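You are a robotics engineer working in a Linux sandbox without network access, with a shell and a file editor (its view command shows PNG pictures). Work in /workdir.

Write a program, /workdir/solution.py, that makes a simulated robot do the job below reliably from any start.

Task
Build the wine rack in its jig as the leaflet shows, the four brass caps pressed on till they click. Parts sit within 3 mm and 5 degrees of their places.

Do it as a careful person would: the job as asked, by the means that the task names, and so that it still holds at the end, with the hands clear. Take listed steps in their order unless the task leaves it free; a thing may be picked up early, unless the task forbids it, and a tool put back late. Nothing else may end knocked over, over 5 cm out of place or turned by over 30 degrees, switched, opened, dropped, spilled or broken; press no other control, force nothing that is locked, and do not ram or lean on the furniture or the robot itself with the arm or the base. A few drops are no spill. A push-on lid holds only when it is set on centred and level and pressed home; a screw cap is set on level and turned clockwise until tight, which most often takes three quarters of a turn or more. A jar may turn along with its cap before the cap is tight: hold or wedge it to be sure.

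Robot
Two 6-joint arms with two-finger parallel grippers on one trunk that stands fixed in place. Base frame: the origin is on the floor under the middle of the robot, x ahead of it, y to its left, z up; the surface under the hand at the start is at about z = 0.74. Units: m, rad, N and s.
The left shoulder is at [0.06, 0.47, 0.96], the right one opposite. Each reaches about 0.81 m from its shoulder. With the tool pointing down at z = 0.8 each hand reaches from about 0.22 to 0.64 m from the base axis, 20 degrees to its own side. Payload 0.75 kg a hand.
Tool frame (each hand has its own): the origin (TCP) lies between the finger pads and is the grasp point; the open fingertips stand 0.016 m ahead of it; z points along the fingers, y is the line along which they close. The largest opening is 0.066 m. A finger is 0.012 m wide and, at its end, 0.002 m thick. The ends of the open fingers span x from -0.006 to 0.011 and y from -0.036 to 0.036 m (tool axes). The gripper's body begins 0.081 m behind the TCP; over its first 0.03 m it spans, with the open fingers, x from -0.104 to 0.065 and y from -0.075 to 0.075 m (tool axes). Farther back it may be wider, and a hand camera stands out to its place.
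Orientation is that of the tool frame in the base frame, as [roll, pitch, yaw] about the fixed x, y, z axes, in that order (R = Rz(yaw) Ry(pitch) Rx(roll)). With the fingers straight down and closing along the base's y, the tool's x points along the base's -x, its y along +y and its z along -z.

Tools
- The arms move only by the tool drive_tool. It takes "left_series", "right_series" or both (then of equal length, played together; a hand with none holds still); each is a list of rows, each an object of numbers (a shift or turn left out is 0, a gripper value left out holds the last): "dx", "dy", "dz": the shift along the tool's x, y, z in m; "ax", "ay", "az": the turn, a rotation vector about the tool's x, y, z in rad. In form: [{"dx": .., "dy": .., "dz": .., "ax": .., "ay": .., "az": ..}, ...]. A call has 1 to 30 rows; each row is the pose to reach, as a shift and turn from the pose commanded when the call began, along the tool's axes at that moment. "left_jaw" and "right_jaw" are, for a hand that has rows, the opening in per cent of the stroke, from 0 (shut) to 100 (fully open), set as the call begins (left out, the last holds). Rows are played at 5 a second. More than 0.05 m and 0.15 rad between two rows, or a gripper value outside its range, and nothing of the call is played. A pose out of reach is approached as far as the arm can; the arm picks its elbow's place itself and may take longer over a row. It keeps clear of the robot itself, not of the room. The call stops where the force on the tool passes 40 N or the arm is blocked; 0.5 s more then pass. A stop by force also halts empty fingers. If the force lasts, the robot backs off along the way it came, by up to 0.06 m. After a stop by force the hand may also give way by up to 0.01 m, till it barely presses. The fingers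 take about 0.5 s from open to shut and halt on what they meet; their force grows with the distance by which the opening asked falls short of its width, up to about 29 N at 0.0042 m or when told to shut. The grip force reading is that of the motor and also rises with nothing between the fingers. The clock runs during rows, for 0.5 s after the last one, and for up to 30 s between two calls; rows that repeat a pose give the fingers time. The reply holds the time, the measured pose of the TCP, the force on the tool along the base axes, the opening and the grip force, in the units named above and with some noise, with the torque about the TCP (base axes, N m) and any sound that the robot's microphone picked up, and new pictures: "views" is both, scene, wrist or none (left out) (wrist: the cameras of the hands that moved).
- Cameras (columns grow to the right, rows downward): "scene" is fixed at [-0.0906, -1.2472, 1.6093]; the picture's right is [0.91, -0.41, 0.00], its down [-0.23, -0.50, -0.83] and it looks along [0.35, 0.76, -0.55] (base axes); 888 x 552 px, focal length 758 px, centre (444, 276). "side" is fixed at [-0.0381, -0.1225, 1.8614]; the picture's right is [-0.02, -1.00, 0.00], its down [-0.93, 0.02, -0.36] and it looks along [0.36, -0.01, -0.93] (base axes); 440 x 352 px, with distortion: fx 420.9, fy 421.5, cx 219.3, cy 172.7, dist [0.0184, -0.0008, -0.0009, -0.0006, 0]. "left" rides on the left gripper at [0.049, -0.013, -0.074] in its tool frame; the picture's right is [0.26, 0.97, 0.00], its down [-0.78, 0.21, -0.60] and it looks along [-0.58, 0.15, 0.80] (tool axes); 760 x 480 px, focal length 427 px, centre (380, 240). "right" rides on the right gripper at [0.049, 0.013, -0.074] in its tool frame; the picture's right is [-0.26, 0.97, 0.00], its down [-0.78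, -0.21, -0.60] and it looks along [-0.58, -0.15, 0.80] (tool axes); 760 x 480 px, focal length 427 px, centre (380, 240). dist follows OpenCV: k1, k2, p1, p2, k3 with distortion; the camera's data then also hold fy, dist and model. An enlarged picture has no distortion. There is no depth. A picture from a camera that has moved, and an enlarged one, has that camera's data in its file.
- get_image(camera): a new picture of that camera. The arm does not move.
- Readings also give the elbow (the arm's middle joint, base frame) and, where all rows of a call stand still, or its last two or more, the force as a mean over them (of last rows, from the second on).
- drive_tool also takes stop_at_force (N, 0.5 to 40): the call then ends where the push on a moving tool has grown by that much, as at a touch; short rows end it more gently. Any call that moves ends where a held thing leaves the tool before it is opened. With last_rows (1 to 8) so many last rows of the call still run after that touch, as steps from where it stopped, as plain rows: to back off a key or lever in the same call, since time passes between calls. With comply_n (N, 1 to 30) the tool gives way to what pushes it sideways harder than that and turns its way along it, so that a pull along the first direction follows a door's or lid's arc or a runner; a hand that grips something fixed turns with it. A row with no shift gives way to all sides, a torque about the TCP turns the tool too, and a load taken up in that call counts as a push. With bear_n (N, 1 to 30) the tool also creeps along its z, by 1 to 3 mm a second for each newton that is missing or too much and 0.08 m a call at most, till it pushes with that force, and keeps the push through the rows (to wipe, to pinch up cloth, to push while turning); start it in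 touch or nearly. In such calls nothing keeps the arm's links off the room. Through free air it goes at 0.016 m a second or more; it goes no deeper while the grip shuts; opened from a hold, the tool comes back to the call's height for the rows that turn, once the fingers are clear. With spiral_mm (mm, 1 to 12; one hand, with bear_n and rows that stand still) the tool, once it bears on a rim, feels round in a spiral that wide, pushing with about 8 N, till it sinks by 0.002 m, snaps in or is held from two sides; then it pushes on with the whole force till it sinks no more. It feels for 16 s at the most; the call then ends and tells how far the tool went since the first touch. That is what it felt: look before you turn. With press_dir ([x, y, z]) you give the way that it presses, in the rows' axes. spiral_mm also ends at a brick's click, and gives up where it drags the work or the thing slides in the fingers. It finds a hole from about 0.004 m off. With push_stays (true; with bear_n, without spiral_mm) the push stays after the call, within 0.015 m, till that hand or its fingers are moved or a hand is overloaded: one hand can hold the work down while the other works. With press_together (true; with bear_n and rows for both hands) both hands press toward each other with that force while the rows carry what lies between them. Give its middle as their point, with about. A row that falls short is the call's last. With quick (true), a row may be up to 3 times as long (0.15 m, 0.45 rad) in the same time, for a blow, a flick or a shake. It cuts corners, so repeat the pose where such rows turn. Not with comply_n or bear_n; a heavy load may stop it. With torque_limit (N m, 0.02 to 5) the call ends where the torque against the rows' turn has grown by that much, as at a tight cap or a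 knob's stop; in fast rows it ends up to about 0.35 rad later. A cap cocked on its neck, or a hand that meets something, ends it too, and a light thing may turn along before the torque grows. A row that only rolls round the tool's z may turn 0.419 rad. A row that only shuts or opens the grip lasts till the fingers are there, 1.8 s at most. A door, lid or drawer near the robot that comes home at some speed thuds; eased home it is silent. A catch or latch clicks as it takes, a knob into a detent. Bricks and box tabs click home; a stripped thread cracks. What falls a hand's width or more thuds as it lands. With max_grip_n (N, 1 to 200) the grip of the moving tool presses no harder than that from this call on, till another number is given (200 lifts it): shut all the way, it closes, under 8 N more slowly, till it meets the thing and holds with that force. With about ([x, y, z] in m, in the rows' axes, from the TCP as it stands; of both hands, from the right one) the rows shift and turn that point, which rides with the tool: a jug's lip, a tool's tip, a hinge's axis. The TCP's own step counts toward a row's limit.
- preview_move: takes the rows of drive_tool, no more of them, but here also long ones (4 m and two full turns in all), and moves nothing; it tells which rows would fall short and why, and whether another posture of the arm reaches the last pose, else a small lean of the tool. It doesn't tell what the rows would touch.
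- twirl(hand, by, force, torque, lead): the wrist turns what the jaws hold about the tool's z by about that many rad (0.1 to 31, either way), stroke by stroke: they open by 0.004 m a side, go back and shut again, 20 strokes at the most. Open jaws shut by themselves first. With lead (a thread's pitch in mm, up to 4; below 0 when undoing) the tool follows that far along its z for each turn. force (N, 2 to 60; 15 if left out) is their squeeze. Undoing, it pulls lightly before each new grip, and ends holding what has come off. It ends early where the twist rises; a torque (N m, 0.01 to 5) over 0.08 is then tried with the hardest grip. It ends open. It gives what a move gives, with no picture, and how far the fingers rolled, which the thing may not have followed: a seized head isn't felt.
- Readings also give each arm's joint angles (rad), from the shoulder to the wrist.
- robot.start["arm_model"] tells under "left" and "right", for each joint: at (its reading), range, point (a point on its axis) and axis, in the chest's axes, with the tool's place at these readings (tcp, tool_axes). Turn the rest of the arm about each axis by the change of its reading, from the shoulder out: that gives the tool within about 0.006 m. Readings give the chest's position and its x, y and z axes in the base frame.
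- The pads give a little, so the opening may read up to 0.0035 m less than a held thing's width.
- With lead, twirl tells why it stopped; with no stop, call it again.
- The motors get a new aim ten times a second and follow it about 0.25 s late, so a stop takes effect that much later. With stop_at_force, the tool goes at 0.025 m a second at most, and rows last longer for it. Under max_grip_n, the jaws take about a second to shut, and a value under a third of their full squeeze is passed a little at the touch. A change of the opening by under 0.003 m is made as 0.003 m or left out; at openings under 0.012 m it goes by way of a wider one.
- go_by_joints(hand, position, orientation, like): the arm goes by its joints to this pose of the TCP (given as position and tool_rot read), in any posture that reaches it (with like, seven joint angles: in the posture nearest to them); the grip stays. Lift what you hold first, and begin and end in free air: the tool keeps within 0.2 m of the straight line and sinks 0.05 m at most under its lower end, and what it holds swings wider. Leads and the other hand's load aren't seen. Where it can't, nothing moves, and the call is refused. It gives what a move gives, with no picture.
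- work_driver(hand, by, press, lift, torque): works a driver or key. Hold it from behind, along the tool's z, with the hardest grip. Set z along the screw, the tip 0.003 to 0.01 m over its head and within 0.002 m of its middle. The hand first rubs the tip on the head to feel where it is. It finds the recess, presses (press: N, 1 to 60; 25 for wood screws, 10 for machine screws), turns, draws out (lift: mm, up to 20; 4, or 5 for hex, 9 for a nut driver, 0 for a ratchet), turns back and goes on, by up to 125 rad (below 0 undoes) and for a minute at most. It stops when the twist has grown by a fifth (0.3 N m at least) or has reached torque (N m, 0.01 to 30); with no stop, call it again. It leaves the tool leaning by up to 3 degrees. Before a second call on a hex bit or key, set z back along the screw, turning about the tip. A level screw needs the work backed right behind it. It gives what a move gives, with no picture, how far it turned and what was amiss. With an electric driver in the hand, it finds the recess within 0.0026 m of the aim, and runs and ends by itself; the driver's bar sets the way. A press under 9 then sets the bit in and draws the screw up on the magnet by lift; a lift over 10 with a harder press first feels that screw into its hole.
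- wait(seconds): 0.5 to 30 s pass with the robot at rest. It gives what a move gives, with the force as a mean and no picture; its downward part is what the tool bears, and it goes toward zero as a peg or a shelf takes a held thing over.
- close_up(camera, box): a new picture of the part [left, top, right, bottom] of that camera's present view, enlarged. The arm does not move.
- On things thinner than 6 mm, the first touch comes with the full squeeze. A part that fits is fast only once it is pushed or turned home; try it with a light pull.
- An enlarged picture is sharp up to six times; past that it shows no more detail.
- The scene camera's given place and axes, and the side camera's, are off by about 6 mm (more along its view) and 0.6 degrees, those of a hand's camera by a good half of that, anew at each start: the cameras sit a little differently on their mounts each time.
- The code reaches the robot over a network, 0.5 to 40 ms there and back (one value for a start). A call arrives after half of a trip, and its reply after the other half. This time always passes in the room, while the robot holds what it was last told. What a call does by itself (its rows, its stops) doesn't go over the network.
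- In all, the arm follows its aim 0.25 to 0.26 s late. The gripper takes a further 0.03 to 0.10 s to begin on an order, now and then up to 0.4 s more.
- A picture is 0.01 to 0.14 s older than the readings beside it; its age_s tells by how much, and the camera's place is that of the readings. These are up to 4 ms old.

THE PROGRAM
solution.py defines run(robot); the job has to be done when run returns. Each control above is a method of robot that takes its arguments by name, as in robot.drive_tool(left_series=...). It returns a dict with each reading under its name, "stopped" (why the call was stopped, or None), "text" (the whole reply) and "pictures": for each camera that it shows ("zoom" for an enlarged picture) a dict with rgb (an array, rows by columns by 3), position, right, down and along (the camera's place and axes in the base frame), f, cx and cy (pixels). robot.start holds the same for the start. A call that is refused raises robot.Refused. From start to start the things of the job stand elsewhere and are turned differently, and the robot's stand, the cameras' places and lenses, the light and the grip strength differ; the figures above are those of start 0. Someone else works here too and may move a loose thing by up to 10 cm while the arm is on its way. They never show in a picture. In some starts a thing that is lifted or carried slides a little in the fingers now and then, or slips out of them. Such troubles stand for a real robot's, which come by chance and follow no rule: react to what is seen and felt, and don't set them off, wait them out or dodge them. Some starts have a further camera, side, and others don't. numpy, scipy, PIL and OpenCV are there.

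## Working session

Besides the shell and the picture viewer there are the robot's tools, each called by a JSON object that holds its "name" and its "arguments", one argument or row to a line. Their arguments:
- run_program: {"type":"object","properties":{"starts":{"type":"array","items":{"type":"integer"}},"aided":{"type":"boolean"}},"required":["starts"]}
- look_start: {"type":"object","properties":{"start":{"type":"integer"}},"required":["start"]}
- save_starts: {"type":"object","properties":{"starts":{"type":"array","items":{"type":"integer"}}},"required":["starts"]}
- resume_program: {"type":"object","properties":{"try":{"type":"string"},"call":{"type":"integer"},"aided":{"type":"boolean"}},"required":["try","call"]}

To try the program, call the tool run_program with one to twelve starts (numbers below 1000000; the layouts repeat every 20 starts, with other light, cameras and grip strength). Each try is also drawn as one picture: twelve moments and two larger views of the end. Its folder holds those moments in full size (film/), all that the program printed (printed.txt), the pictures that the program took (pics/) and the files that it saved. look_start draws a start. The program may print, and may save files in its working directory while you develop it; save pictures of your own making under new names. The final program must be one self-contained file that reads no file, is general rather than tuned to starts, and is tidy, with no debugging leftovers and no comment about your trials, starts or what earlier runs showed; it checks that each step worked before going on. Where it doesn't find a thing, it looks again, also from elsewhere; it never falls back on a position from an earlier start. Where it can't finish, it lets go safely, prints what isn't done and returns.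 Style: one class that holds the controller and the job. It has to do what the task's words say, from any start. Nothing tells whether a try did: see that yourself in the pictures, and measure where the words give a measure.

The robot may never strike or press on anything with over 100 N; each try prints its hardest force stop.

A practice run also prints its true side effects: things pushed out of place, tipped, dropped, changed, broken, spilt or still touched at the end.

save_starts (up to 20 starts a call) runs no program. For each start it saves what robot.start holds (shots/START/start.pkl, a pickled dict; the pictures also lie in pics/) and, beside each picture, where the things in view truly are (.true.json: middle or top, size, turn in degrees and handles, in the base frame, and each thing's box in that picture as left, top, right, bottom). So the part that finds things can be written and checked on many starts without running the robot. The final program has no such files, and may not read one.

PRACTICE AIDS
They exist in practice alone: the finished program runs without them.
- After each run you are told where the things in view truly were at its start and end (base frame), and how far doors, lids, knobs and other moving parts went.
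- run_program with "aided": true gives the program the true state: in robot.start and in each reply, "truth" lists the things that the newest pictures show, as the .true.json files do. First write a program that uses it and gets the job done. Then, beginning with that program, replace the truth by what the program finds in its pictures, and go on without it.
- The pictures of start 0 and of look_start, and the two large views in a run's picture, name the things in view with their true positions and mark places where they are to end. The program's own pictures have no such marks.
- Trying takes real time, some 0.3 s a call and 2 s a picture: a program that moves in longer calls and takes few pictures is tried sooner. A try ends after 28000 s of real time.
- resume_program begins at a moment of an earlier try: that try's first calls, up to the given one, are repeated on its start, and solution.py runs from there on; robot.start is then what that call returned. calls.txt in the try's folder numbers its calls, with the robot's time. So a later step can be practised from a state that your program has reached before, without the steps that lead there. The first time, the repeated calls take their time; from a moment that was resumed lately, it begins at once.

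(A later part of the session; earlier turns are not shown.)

```bash
cd /workdir/dev; cat src/c_vision.py; cat t30.py; diff src_027/c_vision.py src/c_vision.py | tail -60
```

```text
# ---------------------------------------------------------------- matching models to pictures

# Each material's tone against the table's: mean, deviation and correlations of brightness, red and blue.
COLOURS = {TABLE: ((-.09, 0, .01), (.25, .032, .047), (0, 0, -.35)),
           PLY: ((.46, .32, -.22), (.18, .027, .05), (-.35, .25, -.65)),
           OAK: ((0, .4, -.1), (.32, .04, .07), (-.08, .6, -.45)),
           DARK: ((-.64, .3, .09), (.32, .06, .09), (0, .7, -.13)),
           STOP: ((-.11, .76, -.33), (.28, .08, .14), (-.4, .6, -.7)),
           BRASS: ((-.2, .33, -.63), (.42, .07, .17), (.2, .6, -.1)),
           ROBOT: ((-.66, .14, .22), (.35, .06, .09), (-.4, .35, -.7)),
           BEECH: ((.55, .33, -.13), (.25, .04, .06), (-.4, .3, -.6)),
           CARD: ((.6, .15, .2), (.3, .05, .08), (0, 0, -.4))}
TONE_LO, TONE_HI, TONE_STEPS = np.array([-1.8, -.4, -1.3]), np.array([1.6, 1.2, .7]), 64


def colour_table():
    grid = np.stack(np.meshgrid(*np.linspace(TONE_LO, TONE_HI, TONE_STEPS).T, indexing='ij'), -1)
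    likelihoods = []
    for mean, deviation, (a, b, c) in COLOURS.values():
        cov = np.outer(deviation, deviation) * [[1, a, b], [a, 1, c], [b, c, 1]]
        distance = ((grid - mean) @ np.linalg.inv(cov) * (grid - mean)).sum(-1)
        likelihoods.append((1 + distance / 6) ** -4.5 / np.sqrt(np.linalg.det(cov)))
    likelihoods = np.stack(likelihoods, -1)
    return (likelihoods / (likelihoods.sum(-1, keepdims=True) + 2)).astype(np.float32)


COLOUR_TABLE = colour_table()


def tone(rgb):
    c = np.log(rgb + 8)
    return np.stack([c.mean(-1), c[..., 0] - c[..., 1], c[..., 2] - c[..., 1]], -1)


def materials(rgb, tint):
    """The probability of each material for each colour."""
    k = np.round((tone(rgb) - tint - TONE_LO) / (TONE_HI - TONE_LO) * (TONE_STEPS - 1))
    k = np.clip(k, 0, TONE_STEPS - 1).astype(int)
    return COLOUR_TABLE[k[..., 0], k[..., 1], k[..., 2]]


def table_tone(rgb):
    """The tone of the green table, which tells a camera's brightness and colour cast."""
    tones = tone(cv2.resize(rgb, None, fx=.2, fy=.2, interpolation=cv2.INTER_AREA)).reshape(-1, 3)
    tones = tones[tones[:, 0] > min(3.7, np.median(tones[:, 0]))]
    green = -tones[:, 1] - .4 * tones[:, 2]
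    tint = np.median(tones[green > np.percentile(green, 96)], 0)
    for _ in range(4):
        tint = np.median(tones[np.linalg.norm((tones - tint) / [.6, .07, .12], axis=1) < 1], 0)
    return tint


def camera_pose(picture):
    axes = np.array([picture[name] for name in ('right', 'down', 'along')]).T
    return pose_of(picture['position'], Rotation.from_matrix(axes).as_matrix())


def lens_of(picture, camera):
    return Record(camera=camera, f=picture['f'], centre=np.array([picture['cx'], picture['cy']]) - .5,
                  size=np.array(picture['rgb'].shape[1::-1]))


def project(view, points):
    """Pixels and depths of points in the world."""
    p = carry(inverse(world(view.camera)), points)
    return p[..., :2] / np.maximum(p[..., 2:], 1e-4) * view.f + view.centre, p[..., 2]


def enter(planes, origin, directions):
    """How far along each ray it enters a convex solid."""
    rate = planes[:, :3] @ directions.T
    with np.errstate(divide='ignore', invalid='ignore'):
        t = -(planes[:, :3] @ origin + planes[:, 3])[:, None] / rate
    first, last = np.where(rate < 0, t, -np.inf).max(0), np.where(rate >= 0, t, np.inf).min(0)
    return np.where((first < last) & (first > 0), first, np.inf)


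def cast(view, pixels, scenery):
    """Depth, material and index in the scenery of what each pixel should show."""
    C = world(view.camera)
    directions = np.c_[(pixels - view.centre) / view.f, np.ones(len(pixels))] @ C[:3, :3].T
    depth, material, owner = np.full(len(pixels), np.inf), np.full(len(pixels), TABLE), np.full(len(pixels), -1)
    for k, thing in enumerate(scenery + view.blinds):
        back, shape = inverse(world(thing)), thing.shape
        origin, local = carry(back, C[:3, 3]), directions @ back[:3, :3].T
        within = box_distance(origin, shape.lo, shape.hi) <= 0
        near = np.flatnonzero(within | (enter(shape.bounds, origin, local) < depth))
        for stuff, planes in shape.pieces if len(near) else ():
            t = enter(planes, origin, local[near])
            hit = t < depth[near]
            depth[near[hit]], material[near[hit]], owner[near[hit]] = t[hit], stuff, k
    return depth, material, owner


def outline(view, thing, gap):
    """Points about gap pixels apart on the edges that face the camera: place, pixel, depth and direction."""
    shape, T = thing.shape, world(thing)
    eye = carry(inverse(T), world(view.camera)[:3, 3])
    faces = (unit(eye - shape.edges[:, :1]) * shape.edges[:, 2:]).sum(-1)
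    sharp = (shape.edges[:, 2] * shape.edges[:, 3]).sum(1) < .73
    facing = ((faces.max(1) > .02) & (sharp | (faces.min(1) < .02)))[shape.edge]
    points, along = shape.points[facing], shape.along[facing]
    for r0, z0, r1, z1 in shape.cones:
        cosine = (r0 + (r1 - r0) / (z1 - z0) * (eye[2] - z0)) / np.hypot(*eye[:2])
        for side in (-1, 1) if abs(cosine) < 1 else ():
            angle = np.arctan2(eye[1], eye[0]) + side * np.arccos(cosine)
            low, high = [np.array([r * np.cos(angle), r * np.sin(angle), z]) for r, z in ((r0, z0), (r1, z1))]
            line = np.linspace(low, high, int((z1 - z0) / MM) + 2)[1:-1]
            points, along = np.r_[points, line], np.r_[along, np.tile(unit(high - low), (len(line), 1))]
    pixel, depth = project(view, carry(T, points))
    run = project(view, carry(T, points + along * MM))[0] - pixel
    use = np.flatnonzero((depth > .02) & (pixel > 3).all(1) & (pixel < view.size - 4).all(1))
    use = use[np.diff(np.cumsum(np.linalg.norm(run[use], axis=1)) // gap, prepend=-1) > 0]
    return points[use], pixel[use], depth[use], unit(run[use])


def samples(view, things, scenery, gap=7):
    """The things' edge points that should show, with their normal in the picture and the materials beside them."""
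    found = [outline(view, thing, gap) for thing in things]
    point, pixel, depth, run = [np.concatenate(column) for column in zip(*found)]
    thing = np.repeat(np.arange(len(things)), [len(row[0]) for row in found])
    normal = np.c_[-run[:, 1], run[:, 0]]
    hit, material, owner = [a.reshape(3, -1) for a in
                            cast(view, np.r_[pixel, pixel - 2 * normal, pixel + 2 * normal], scenery)]
    own = owner[1:] == np.array([(scenery + view.blinds).index(each) for each in things])[thing]
    use = (hit[0] > depth - 1.1 * MM) & (own | (hit[1:] > depth - 3 * MM - 12 * depth / view.f)).all(0)
    return Record(point=point[use], pixel=pixel[use], normal=normal[use], thing=thing[use],
                  sides=material[1:, use].T)


def jacobian(view, seen, things, free):
    """How each sample's pixel moves with steps of the free frames: samples x 2 x parameters."""
    C, riding = world(view.camera), chain(view.camera)
    J = np.zeros((len(seen.point), 2, 6 * len(free)))
    for k in np.unique(seen.thing):
        use, carrying = seen.thing == k, chain(things[k])
        places = carry(world(things[k]), seen.point[use])
        p = carry(inverse(C), places)
        lens = view.f / p[:, 2, None, None] * (C[:3, :2].T - (p[:, :2] / p[:, 2:])[:, :, None] * C[:3, 2])
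        for i, frame in enumerate(free):
            sign = (frame in carrying) - (frame in riding)
            if sign:
                T = world(frame)
                local = sign * lens @ T[:3, :3]
                J[use, :, 6 * i:6 * i + 6] = np.dstack([local, np.cross(carry(inverse(T), places)[:, None], local)])
    return J


def find_edges(view, seen, reach):
    """The three likeliest edges of the picture along each sample's normal: offsets, scores and contrasts."""
    at = seen.pixel[:, None] + np.arange(-reach - 3, reach + 4)[:, None] * seen.normal[:, None]
    run = seen.normal[:, None, ::-1] * [1, -1]
    profile = np.mean([cv2.remap(view.rgb, (at + k * run).astype(np.float32), None, cv2.INTER_LINEAR,
                                 borderMode=cv2.BORDER_REPLICATE) for k in range(-2, 3)], 0)
    tones, rows, n = tone(profile), np.arange(len(profile)), 2 * reach + 1
    strength = np.linalg.norm((tones[:, 3:-1] - tones[:, 1:-3]) * [1, 2, 1], axis=2)
    peak = (strength[:, 1:-1] >= strength[:, :-2]) & (strength[:, 1:-1] > strength[:, 2:])
    chance = materials((profile[:, 1:] + profile[:, :-1]) / 2, view.tint)
    a, b = chance[rows, :, seen.sides[:, 0]], chance[rows, :, seen.sides[:, 1]]
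    suits = np.where(seen.sides[:, :1] == seen.sides[:, 1:], .5 * np.minimum(a[:, :n], a[:, 5:]),
                     .9 * np.clip(a[:, :n] - a[:, 5:] + b[:, 5:] - b[:, :n], 0, 1))
    contrast = peak * np.clip((strength[:, 1:-1] - .03) / .15, 0, 1)
    score = contrast * (.1 + suits)
    best, rows = np.argsort(-score, 1)[:, :3], rows[:, None]
    slope = ((profile[:, 3:-1] - profile[:, 1:-3]) ** 2).sum(2)
    before, on, after = [slope[rows, best + k] for k in range(3)]
    return best - reach + 1.3 * (after - before) / (before + on + after + 1e-6), score[rows, best], contrast[rows, best]


def search(view, things, scenery, free, rng, count=1500):
    """Moves the free frames to where the things' outlines best part the picture's materials."""
    seen = samples(view, things, scenery, 9)
    use = rng.permutation(np.flatnonzero(seen.sides[:, 0] != seen.sides[:, 1]))[:350]
    if len(use) < 10:
        return
    root = np.linalg.cholesky(block_diag(*[frame.cov for frame in free]))
    J = (jacobian(view, seen, things, free)[use] @ root).reshape(-1, len(root)).astype(np.float32)
    metric = J.T @ J / len(use)
    steps = rng.normal(size=(count, len(root)))
    for scale in np.geomspace(max(np.sqrt(np.trace(metric)) / 4, 3), 2.5, 5):
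        chance = np.pad(cv2.GaussianBlur(view.chance, (0, 0), scale / 3), ((1, 1), (1, 1), (0, 0)))
        height, width, depth = chance.shape
        at = (seen.pixel[use] + (steps.astype(np.float32) @ J.T).reshape(len(steps), -1, 2)) / 2 + 1.25
        score = -.004 * (steps ** 2).sum(1)
        for side in (-1, 1):
            cell = np.clip(at + side * scale / 2 * seen.normal[use], 0, [width - 1, height - 1]).astype(int)
            k = (cell[..., 1] * width + cell[..., 0]) * depth
            score += side * (chance.take(k + seen.sides[use, 1]) - chance.take(k + seen.sides[use, 0])).mean(1) / 2
        order = np.argsort(-score)
        jitter = np.linalg.cholesky(np.linalg.inv(metric / (.45 * scale) ** 2 + 3 * np.eye(len(root))))
        parents = order[(rng.random(count // 2) ** 2 * count / 25).astype(int)]
        steps = np.r_[steps[order[:1]], steps[parents] + rng.normal(size=(count // 2, len(root))) @ jitter.T]
    for frame, step in zip(free, (root @ steps[0]).reshape(-1, 6)):
        frame.pose = frame.pose @ step_pose(step)


def fit(views, things, scenery, free, prior=None, reaches=(8, 4, 3)):
    """Moves the free frames till the things' edges lie on the pictures' edges.

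    Gives the frames' covariances and, by view and thing, how many edge points should show, how many do,
    and how many lie on a crisp edge of whatever colours.
    """
    prior = [frame.pose for frame in free] if prior is None else prior
    known = information = block_diag(*[np.linalg.inv(frame.cov) for frame in free])
    due = found = crisp = np.zeros((len(views), len(things)))
    for reach in reaches:
        rows = []
        for k, view in enumerate(views):
            seen = samples(view, things, scenery)
            if len(seen.point):
                rows.append((np.einsum('ij,ijk->ik', seen.normal, jacobian(view, seen, things, free)),
                             *find_edges(view, seen, reach), seen.thing + k * len(things)))
        if not rows:
            break
        J, offset, score, contrast, tally = [np.concatenate(column) for column in zip(*rows)]
        moved = np.concatenate([pose_step(inverse(pose) @ frame.pose) for pose, frame in zip(prior, free)])
        step = np.zeros(len(moved))
        for width in np.geomspace(.7 * reach, max(.8, reach / 5), 8):
            weight = score * np.exp(-.5 * ((offset - (J @ step)[:, None]) / width) ** 2)
            weight /= weight.sum(1, keepdims=True) + .2
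            variance = max(width, 1.3) ** 2
            information = (J.T * weight.sum(1) / variance) @ J + known
            step = np.linalg.solve(information, J.T @ (weight * offset).sum(1) / variance - known @ moved)
        for frame, own in zip(free, step.reshape(-1, 6)):
            frame.pose = frame.pose @ step_pose(own)
        hits = (contrast * (np.abs(offset - (J @ step)[:, None]) < 1.3)).max(1)
        due, found, crisp = [np.bincount(tally, w, due.size).reshape(due.shape) for w in (None, weight.sum(1), hits)]
    cov = np.linalg.inv(information)
    return Record(due=due, found=found, crisp=crisp, support=found.sum() / max(due.sum(), 1),
                  cov={frame: cov[6 * i:6 * i + 6, 6 * i:6 * i + 6] for i, frame in enumerate(free)})


def reconsider(view, part, scenery, poses):
    """Gives a part on the table another pose, near one of these, if its edges show clearly better there."""
    tries = []
    for part.pose in (part.pose, *poses):
        part.cov = lying(part.pose, *(2, 1) if part.kind in BARS else (4, 10))
        result = fit([view], [part], scenery, [part], reaches=(9, 4) if part.kind in BARS else (16, 8, 4))
        tries.append((result.crisp.sum() - result.due.sum() / 2 + (0 if tries else 8), part.pose, part.cov))
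    _, part.pose, part.cov = max(tries, key=lambda row: row[0])


def pixel_grid(view, gap):
    x, y = np.meshgrid(*[np.arange(n // gap) * gap + (gap - 1) / 2 for n in view.size])
    return np.c_[x.ravel(), y.ravel()], x.shape


def colours_at(views, thing, scenery):
    """For points of a thing that should show in the views, the probability that they have its colour."""
    chances = [np.zeros(1)]
    for view in views:
        pixel, depth = project(view, carry(world(thing), thing.shape.filling))
        pixel = pixel[(depth > .02) & (pixel > 0).all(1) & (pixel < view.size - 2).all(1)]
        _, material, owner = cast(view, pixel, scenery)
        shows = owner == scenery.index(thing)
        column, row = (pixel[shows] / 2).astype(int).T
        chances.append(view.chance[row, column, material[shows]])
    return np.concatenate(chances)


def filled(views, thing, scenery):
    return colours_at(views, thing, scenery).mean()


def notches_agree(views, bar, scenery):
    """Whether a bar's upper face is unevenly lit where it should be notched and even elsewhere, from -1 to 1."""
    T, total = world(bar), 0
    up = np.round(T[2, :3])
    along, across = np.meshgrid(np.arange(-17, 18) * MM, np.array([-7, -6, 6, 7]) * MM)
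    patch = along[..., None] * [1, 0, 0] + across[..., None] * np.cross(up, [1, 0, 0]) + up * bar.shape.hi
    for mark, notch in zip(bar.shape.marks, bar.shape.notches):
        votes = []
        for view in views:
            pixel, depth = project(view, carry(T, mark + patch))
            if (depth > .02).all() and (pixel > 0).all() and (pixel < view.size - 1).all():
                if (cast(view, pixel[:, ::4].reshape(-1, 2), scenery)[0] > depth[:, ::4].ravel() - 3 * MM).all():
                    light = tone(cv2.remap(view.rgb, pixel.astype(np.float32), None, cv2.INTER_LINEAR))[..., 0].mean(0)
                    light -= np.linspace(light[:3].mean(), light[-3:].mean(), len(light))
                    votes.append(np.clip(np.log(light.std() / .07 + 1e-6), -1, 1))
        total += (1 if up[2] * notch >= 0 else -1) * sum(votes) / (len(votes) + .3) / 3
    return total


MAP_CELL = 4 * MM
MAP_GRID = np.stack(np.meshgrid(np.arange(-.4, .44, MAP_CELL), np.arange(-.7, .7, MAP_CELL), indexing='ij'), -1)


def table_map(views, scenery, z):
    """The materials as seen from above at height z, leaving out what the scenery explains or hides."""
    points = np.dstack([MAP_GRID, np.full(MAP_GRID.shape[:2], z)])
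    total, weights = np.zeros((*MAP_GRID.shape[:2], len(COLOURS))), 1e-6
    for view in views:
        pixels, size = pixel_grid(view, 4)
        free = (cast(view, pixels, scenery)[2] < 0).reshape(size).astype(np.float32)
        pixel, depth = project(view, points)
        at = (pixel + .5).astype(np.float32)
        sight = points - world(view.camera)[:3, 3]
        weight = cv2.remap(cv2.erode(free, None), at / 4 - .5, None, cv2.INTER_NEAREST) * (depth > .02)
        weight = (weight * sight[..., 2] ** 6 / (sight ** 2).sum(-1) ** 4).astype(np.float32)[..., None]
        total, weights = total + weight * cv2.remap(view.chance, at / 2 - .5, None, cv2.INTER_LINEAR), weights + weight
    return total / weights


def oblongs(inside, around, length, width, yaws, count):
    """The likeliest places in a map for an oblong of one material amid another: scores and poses, best first."""
    n = int(np.hypot(length, width) / 2 * MM / MAP_CELL) + 4
    offsets = np.mgrid[-n:n + 1, -n:n + 1].transpose(1, 2, 0) * MAP_CELL / MM
    best, best_yaw, cores = np.zeros(inside.shape), np.zeros(inside.shape, int), []
    for k, yaw in enumerate(yaws):
        beyond = (np.abs(offsets @ turn(2, yaw)[:2, :2]) - [length / 2, width / 2]).max(-1)
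        core, rim = beyond < -1, (beyond > 2) & (beyond < 11)
        within, without = [cv2.filter2D(chance, -1, np.float32(mask / mask.sum()), borderType=cv2.BORDER_CONSTANT)
                           for chance, mask in ((inside, core), (around, rim))]
        score = within * (.3 + .7 * without)
        best_yaw[score > best], best = k, np.maximum(best, score)
        cores.append(np.argwhere(core) - n)
    peaks = np.argwhere((best == cv2.dilate(best, np.ones((5, 5)))) & (best > .13))
    found, taken = [], np.zeros(inside.shape, bool)
    for i, j in peaks[np.argsort(-best[tuple(peaks.T)])][:20 * count]:
        cells = tuple(np.clip(cores[best_yaw[i, j]] + [i, j], 0, np.array(inside.shape) - 1).T)
        if taken[cells].mean() < .15:
            taken[cells] = True
            found.append((best[i, j], shift(*MAP_GRID[i, j]) @ turn(2, yaws[best_yaw[i, j]])))
    return found[:count]


from t10 import *
import glob,re
RESTS=np.array([laid(SHAPES['cap'],turn(2,y*DEG)@turn(1,p*DEG)) for p,y in [(0,0),(180,0)]+[(90,y) for y in range(0,360,30)]])
def test(b,v,part):
    for t in b.things():
        if t.kind=='cap': t.shape=SHAPES['cap']
    b.observe([v]); out=[]
    c=carry(part.pose,HANDLING['cap'].middle)
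    for P in shift(*c[:2])@RESTS:
        part.pose=P; part.cov=lying(P,4,10)
        r=fit([v],[part],b.things(),[part],reaches=(16,8,4)); out.append((r.crisp.sum()-r.due.sum()/2,part.pose,r.crisp.sum(),r.due.sum()))
    return out
if __name__=='__main__':
  tiles=[]
  for n in (1003,1021,1083,1095,1143,1159,1294,1310,1372,1385,1394,1458,1498,1512,1586):
    b,views,part,th=obs('028_start60',n); v=views[0]
    out=test(b,v,part); s=np.array([o[0] for o in out]); k=s.argmax(); part.pose=out[k][1]
    print(n,s.round().astype(int),k,out[k][2:],'yaw',round(np.degrees(np.arctan2(part.pose[1,2],part.pose[0,2]))),mm(carry(part.pose,HANDLING['cap'].middle)))
    c,d=project(v,carry(world(part),np.array([[0,0,.007]]))); r=int(v.f*.02/d[0])
    t=cv2.getRectSubPix(S.overlay(v,b.things()),(2*r,2*r),tuple(map(float,c[0]))); t=cv2.resize(t,(250,250),interpolation=cv2.INTER_CUBIC)
    cv2.putText(t,str(n),(2,14),0,.5,(0,255,255),1); tiles.append(t)
  cv2.imwrite('m1.png',np.vstack([np.hstack(tiles[i:i+5]) for i in range(0,len(tiles),5)]))
233,241c233,240
< def align_along(view, bar, scenery):
<     """Slides a lying bar along itself to where its ends and notches show best."""
<     start, tries = bar.pose, []
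<     for x in np.arange(-17, 18) * 6 * MM:
<         bar.pose = start @ shift(x)
<         result = fit([view], [bar], scenery, [bar], reaches=(9, 4))
<         tries.append((result.crisp.sum() - result.due.sum() / 2, bar.pose) if x else
<                      (result.crisp.sum() - result.due.sum() / 2 + 8, start))
<     bar.pose = max(tries, key=lambda row: row[0])[1]
---
> def reconsider(view, part, scenery, poses):
>     """Gives a part on the table another pose, near one of these, if its edges show clearly better there."""
>     tries = []
>     for part.pose in (part.pose, *poses):
>         part.cov = lying(part.pose, *(2, 1) if part.kind in BARS else (4, 10))
>         result = fit([view], [part], scenery, [part], reaches=(9, 4) if part.kind in BARS else (16, 8, 4))
>         tries.append((result.crisp.sum() - result.due.sum() / 2 + (0 if tries else 8), part.pose, part.cov))
>     _, part.pose, part.cov = max(tries, key=lambda row: row[0])
```

```bash
cd /workdir/dev; cat src/f_survey.py; sed -n '/def observe/,/def locate_jaws/p' src/e_control.py
```

```text
    # ------------------------------------------------------------ finding things

    def find_jig(self):
        """Finds the jig, makes it the world's origin and locates both hands by it."""
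        for x, y in ((-.1, .17), (-.02, .13), (-.14, .26)):
            views = [self.look_from(arm, np.array([x, side * y, .42]), np.array([x + .1, side * .06, 0]))
                     for arm, side in zip(self.arms, (1, -1))]
            views = [view for view in views if view]
            for view in views:
                self.locate_jaws(view)
            if any(map(self.anchor, views)):
                return [self.observe([view]) for view in views]
        raise RuntimeError('the jig is not to be seen')

    def anchor(self, view):
        """Moves the origin to where a view shows the jig; tells whether it shows."""
        arm, chance = view.arm, table_map([view], [], 0)
        for _, guess in oblongs(chance[..., PLY], chance[..., TABLE], *BOARD[:2], YAWS[:30] - 45 * DEG, 1):
            self.move_origin(guess)
            expected, errors, cov, self.fixtures = arm.hand.pose, arm.errors.copy(), arm.cov.copy(), [self.jig]
            if self.observe([view]):
                jig, arm.errors, arm.cov = expected @ inverse(arm.hand.pose), errors, cov
                self.move_origin(shift(*jig[:2, 3]) @ turn(2, np.arctan2(*jig[1::-1, 0])))
                return True
            self.move_origin(inverse(guess))
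            self.fixtures = []
        return False

    def move_origin(self, pose):
        self.keep_out[0].pose = inverse(pose) @ self.keep_out[0].pose
        for arm in self.arms:
            arm.stand = inverse(pose) @ arm.stand
            self.pose_arm(arm)

    def look_round(self, arm, stations):
        """Views of the table from the stations (eye x, y, z and target x, y) that the arm gets to."""
        views = []
        for station in stations:
            view = self.look_from(arm, np.array(station[:3]), np.r_[station[3:], 0])
            if view:
                self.locate_jaws(view)
                self.observe([view])
                views.append(self.freeze(view))
        return views

    def tour(self):
        """Views of the whole table, from slightly different places each time."""
        views = []
        for arm, side in zip(self.arms, (1, -1)):
            self.make_way(self.other(arm))
            jitter = self.rng.uniform(-.03, .03, 5) * bool(self.fixtures[1:] or self.setbacks)
            views += self.look_round(arm, np.multiply(STATIONS, [1, side, 1, 1, side]) + jitter)
        return views

    def match(self, views, things, scenery):
        """Fits a guessed thing, and those that ride on it, to the views; tells how well they show there."""
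        thing, scenery = things[0], scenery + things
        shown = [len(samples(view, things, scenery, 14).point) for view in views]
        best = [views[k] for k in np.argsort(shown)[::-1][:3] if shown[k] > .2 * max(shown)]
        if not best:
            return 0
        guess = thing.pose
        search(best[0], things, scenery, [thing], self.rng, 400)
        result = fit(best, things, scenery, [thing], [guess], (8, 5, 3, 3))
        thing.cov = result.cov[thing] + lying(thing.pose, 1.5, .5)
        notches = notches_agree(views, thing, scenery) if thing.kind in BARS else 0
        return result.support * np.mean([filled(best, each, scenery) for each in things]) ** .5 * (1 + notches / 2)

    def find_posts(self, views):
        """Finds the holder with the posts in it."""
        chance, tries = table_map(views, self.things(), TABLE_Z + HOLDER[2] * MM), []
        wood = chance[..., PLY] + chance[..., BEECH] + chance[..., OAK] / 2
        for _, spot in oblongs(wood, chance[..., TABLE], *HOLDER[1::-1], YAWS, 4):
            pose = shift(z=TABLE_Z + HOLDER[2] * MM) @ spot @ turn(2, 90 * DEG)
            holder = body('holder', pose, lying(pose, 10, 3))
            things = [holder] + [body('post', shift(y=y * MM), parent=holder) for y in HOLDER_HOLES]
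            tries.append((self.match(views, things, self.things()), things))
        score, things = max(tries, key=lambda row: row[0], default=(0, None))
        if score > SURE:
            self.holder = things[0]
            self.fixtures.append(self.holder)
            self.loose += [body('post', world(post), spread((1, 1, .3), (.4, .4, .01))) for post in things[1:]]

    def find_walls(self, views):
        """Keeps the arms off the leaflet and the other cards, which lean back from the far side of the table."""
        chance = table_map(views, self.things(), TABLE_Z)
        self.ground = cv2.morphologyEx(np.uint8(chance[..., TABLE] > .5), cv2.MORPH_CLOSE, np.ones((17, 17))) > 0
        self.ground[:, [0, -1]] = False
        card = (cv2.blur(chance[..., CARD], (3, 2)) > .6) & (MAP_GRID[..., 0] > BOARD[0] / 2 * MM)
        strips = card.reshape(len(card), -1, 5).any(2)
        feet = np.where(strips.any(0), MAP_GRID[strips.argmax(0), 0, 0] - 8 * MM, MAP_GRID[-1, 0, 0])
        feet = np.floor(np.minimum(feet, np.median(feet)) / .005) * .005
        firsts = np.flatnonzero(np.diff(feet, prepend=0))
        self.keep_out = [Frame(shift(feet[a], MAP_GRID[0, 5 * a, 1], TABLE_Z) @ turn(1, CARD_LEAN),
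                               shape=blocks_shape(((0, 0, 0), (200, 20 * (b - a), 400))))
                         for a, b in zip(firsts, [*firsts[1:], len(feet)])]

    def lacking(self, kind):
        return sum(each.kind == kind for each in SEATS) - sum(thing.kind == kind for thing in self.things())

    def forget_gone(self, views):
        """Forgets the loose parts whose places the views show bare."""
        for part in list(self.loose):
            chances = colours_at(views, part, self.things())
            if len(chances) > 12 and chances.mean() < .2:
                self.loose.remove(part)
                self.handy.discard(part.kind)

    def accept(self, score, part):
        """Takes a guessed part for real if it shows, is lacking and has room; tells whether it did."""
        if score > SURE and self.lacking(part.kind) > 0 and self.apart(part):
            self.loose.append(part)
        return part in self.loose

    def find_parts(self, views, kinds):
        """Looks on the table for lacking parts of kinds that look alike; notes the places that are in doubt."""
        handling, tries = HANDLING[kinds[0]], []
        length, width, height = handling.size / MM
        length = POST_LENGTH if 'post' in kinds else length
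        rests = handling.rests if self.fallen or 'post' in kinds else handling.rests[:1]
        chance = table_map(views, self.things() + self.keep_out, TABLE_Z + .7 * height * MM)
        unseen = ~chance.any(-1)
        inside, around = chance[..., SHAPES[kinds[0]].material] + .12 * unseen, chance[..., TABLE] + unseen
        for score, spot in oblongs(inside, around, length, width, YAWS if length > width else [0],
                                   sum(map(self.lacking, kinds)) + 3):
            guesses = [body(kind, pose, lying(pose, 10, 2)) for kind in kinds for pose in spot @ rests]
            tries.append((*max([(self.match(views, [guess], self.things()), guess) for guess in guesses],
                               key=lambda row: row[0]), score > .3 and self.on_ground(spot[:3, 3])))
        doubts = [part for score, part, hint in sorted(tries, key=lambda row: -row[0])
                  if not self.accept(score, part) and hint]
        self.lost += doubts[:sum(map(self.lacking, kinds))]

    def on_ground(self, points):
        cells = np.clip((points[..., :2] - MAP_GRID[0, 0]) // MAP_CELL, 0, np.array(self.ground.shape) - 1).astype(int)
        return self.ground[cells[..., 0], cells[..., 1]]

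    def apart(self, part):
        """Whether nearly all of a part's body is free of the other known things."""
        points, others = carry(world(part), part.shape.filling), [each for each in self.things() if each is not part]
        return np.mean(clearance(points[:, None], np.zeros(1), others) < -2 * MM) < .1

    def survey(self, views, guesses=()):
        """Brings the known parts into line with the views, trying the guesses, the next seat and the holder first."""
        if self.holder is None:
            self.find_posts(views)
        if not self.ground.any():
            self.find_walls(views)
        self.forget_gone(views)
        due = SEATS[len(self.built)]
        places = [(due.kind, due.pose)] * bool(self.built) + [('post', pose) for pose in self.sockets()]
        for part in [*guesses, *[body(kind, pose, spread(2, 1)) for kind, pose in places]]:
            if self.lacking(part.kind) > 0:
                self.accept(self.match(views, [part], self.things()) * (not self.on_table(part)), part)
        for kinds in (('rail', 'cross'), ('middle', 'key'), ('cap',), ('post',)):
            if sum(map(self.lacking, kinds)) > 0:
                self.find_parts(views, kinds)

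    def look_about(self, place):
        """Views of the surroundings of a place from the nearer arm."""
        arm = min(self.arms, key=lambda each: np.linalg.norm(each.base.pose[:3, 3] - place))
        self.make_way(self.other(arm))
        return self.look_round(arm, [(place[0] + x, place[1] + 1.2 * y, .36, place[0], place[1] + y)
                                     for x, y in ((-.1, -.09), (-.02, 0), (-.1, .09))])

    def seek(self, everywhere):
        """Looks for the parts that aren't known: about where they may be, and once all over the table."""
        views, toured = [], False
        for _ in range(4):
            guesses, self.lost = self.lost, []
            lacking = any(self.lacking(kind) > 0 for kind in HANDLING)
            if not toured and (everywhere or lacking and not guesses):
                views, toured = views + self.tour(), True
            elif not (lacking and guesses):
                break
            for guess in guesses:
                views += self.look_about(guess.pose[:3, 3])
            self.survey(views, list(filter(self.astray, guesses)))

    def observe(self, views, part=None, thorough=False):
        """Fits the hands and the known things to the views and learns from it; tells whether they and the part show."""
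        things, hands = self.things(), [view.arm.hand for view in views]
        moves = {thing: thing.parent or thing for thing in things if thing not in self.fixtures}
        free = hands + list(moves.values())
        before = [frame.pose for frame in free]
        prior = [self.seats.get(frame, frame).pose for frame in free]
        still = [thing for thing in things if thing is not part and thing.parent is None]
        mover, best = moves.get(part, Frame(shift())), None
        cov = mover.cov
        for attempt in range(4):
            for view, hand in zip(views, hands):
                for _ in range(2 if attempt > 1 or np.trace(hand.cov[:3, :3]) > (3 * MM) ** 2 else 0):
                    search(view, still, things, [hand], self.rng)
            if part and attempt:
                mover.cov = cov + attempt ** 2 * (SLIDE if part.parent else lying(part.pose, 4, 2))
                search(views[attempt % len(views) - 1], [part], things, [mover], self.rng, 600)
            result = fit(views, things, things, free, prior, (14, 8, 5, 3))
            result.poses, result.total = [frame.pose for frame in free], result.found.sum()
            steps = [(pose_step(inverse(pose) @ hand.pose), hand.cov) for pose, hand in zip(before, hands)]
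            likely = all(step @ np.linalg.solve(doubt + spread(2, .4), step) < 60 for step, doubt in steps)
            if likely and result.support > .4 and result.total > (1.02 * best.total if best else 0 if part else 30):
                best = result if not part or self.shows(views, part, result) else best
            mover.cov = cov
            for frame, pose in zip(free, before):
                frame.pose = pose
            if best and attempt >= thorough:
                break
        if best is None:
            return False
        for frame, pose in zip(free, best.poses):
            frame.pose = pose
        for view, pose in zip(views, before):
            self.learn(view.arm, pose, best.cov[view.arm.hand])
        for (thing, mover), found in zip(moves.items(), best.found.sum(0)[len(self.fixtures):]):
            if thing not in self.built and found > 10:
                mover.cov = best.cov[mover] + (CREEP if thing.parent else lying(thing.pose, 1, .4))
        return True

    def shows(self, views, part, result):
        k = self.things().index(part)
        due, found = result.due[:, k].sum(), result.found[:, k].sum()
        colour = max(filled(views, part, self.things()), .7 if part.parent else .55)
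        return found > 8 and (found / due * colour ** .5 > SURE or result.crisp[:, k].sum() > .68 * due)

    def locate_jaws(self, view):
```

```bash
cd /workdir/dev; grep -n -i 'cap' src/b_shapes.py; grep -n 'def lying' -A8 src/*.py; grep -n 'fallen' src/*.py; cat t10.py; grep -n 'def ' w_dev.py; ls ../runs | tail -50 | tr '\n' ' '
```

```text
6:CAP_RADIUS, CAP_HEIGHT, CAP_BORE = 11, 13, 4.7
147:def cap_shape():
148:    """A cap along z about the middle of its open end."""
149:    profile = [(CAP_RADIUS, 0), (CAP_RADIUS, CAP_HEIGHT - 2.5), (CAP_RADIUS - 1.5, CAP_HEIGHT)]
150:    return turned_shape([(BRASS, profile)], [(0, 0, 0)], [hole_edges(CAP_BORE, 0, 0, 0, -1)])
161:SHAPES = dict(jig=jig_shape(), holder=holder_shape(), post=post_shape(), cap=cap_shape(),
src/a_geometry.py:80:def lying(T, mm, degrees):
src/a_geometry.py-81-    """Covariance of a pose that is free on the table's plane only."""
src/a_geometry.py-82-    axes = np.kron(np.eye(2), T[:3, :3])
src/a_geometry.py-83-    return axes.T @ spread((mm, mm, .1), (.05, .05, degrees)) @ axes
src/a_geometry.py-84-
src/a_geometry.py-85-
src/a_geometry.py-86-def world(frame):
src/a_geometry.py-87-    return frame.pose if frame.parent is None else world(frame.parent) @ frame.pose
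src/a_geometry.py-88-
src/e_control.py:11:        self.clicked, self.fallen, self.setbacks = False, False, 0
src/f_survey.py:120:        rests = handling.rests if self.fallen or 'post' in kinds else handling.rests[:1]
src/h_work.py:231:        self.fallen |= self.astray(self.lost[-1])
from t9 import *
def obs(run,n):
    b,(views,part,th)=load('../runs/%s/obs%d.pkl'%(run,n))
    for v in views: thaw(v)
    b.lost=getattr(b,'lost',[])
    return b,views,part,th
def thaw(v):
    v.rgb=cv2.imdecode(v.rgb,1).astype(np.float32); v.chance=materials(cv2.resize(v.rgb,None,fx=.5,fy=.5,interpolation=cv2.INTER_AREA),v.tint); return v
def raw(v,g=1): return np.clip(v.rgb[...,::-1]*g,0,255).astype(np.uint8)
5:    def persistent_id(self,o):
12:    def persistent_load(self,p): return SHAPES[p[1]] if p[0]=='shape' else SEATS[p[1]]
14:    def __init__(s,robot,log): s.r=robot; s.n=0; s.log=log; s.start=robot.start; s.Refused=robot.Refused; s.t=0; s.all=[]; s.drives=[]
15:    def __getattr__(s,name):
16:        def call(**k):
24:def mm(v): return str((np.asarray(v)/MM).round(1).tolist()).replace(' ','')
25:def overlay(view,things):
31:    def log(self,*a): print('%d %.0f'%(self.robot.n,self.robot.t),*a,file=self.f,flush=True)
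32:    def state(self): return {k:v for k,v in vars(self).items() if k not in('robot','f','dip','pushing')}|dict(calls=self.robot.n)
33:    def save(self,name,extra=None):
35:    def shows(self,views,part,result):
38:    def observe(self,views,part=None,thorough=False):
51:    def settle(self,arm,goal,*a):
53:    def enter(self,arm,goal,target,watcher):
57:    def drive(self,arm,path,learning=False,**k):
63:    def lower(self,arm,goal,watcher):
65:    def release(self,arm,target,watcher):
67:    def post_watcher(self,arm,marks,postures):
69:    def travel(self,arm,postures,width=None):
73:    def plan(self):
80:    def take(self,move):
82:    def push(self,arm,goal,tip):
86:    def play(self,*a,**k):
90:    def press(self,arm,cap):
92:    def lose(self,part):
94:    def survey(self,views,guesses=()):
97:    def let_go(self,arm): self.log(' LETGO'); super().let_go(arm)
98:    def set_aside(self,arm): self.log(' ASIDE'); super().set_aside(arm)
99:    def build(self):
102:    def __init__(self,robot):
108:    def go(self):
115:def run(robot): Dev(robot).go()
020_start31 020_start32 020_start33 020_start35 020_start36 020_start37 021_start19 021_start22 021_start23 021_start27 021_start28 021_start29 021_start30 021_start33 021_start34 021_start36 021_start38 021_start39 022_start19 023_start36 024_start19 024_start33 024_start40 024_start41 024_start42 024_start43 024_start44 024_start45 024_start46 024_start47 024_start48 024_start49 025_start41 026_start41 027_start50 027_start51 027_start52 027_start53 027_start54 027_start55 027_start56 027_start57 027_start58 027_start59 027_start60 027_start61 028_start51 028_start55 028_start56 028_start60 
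```

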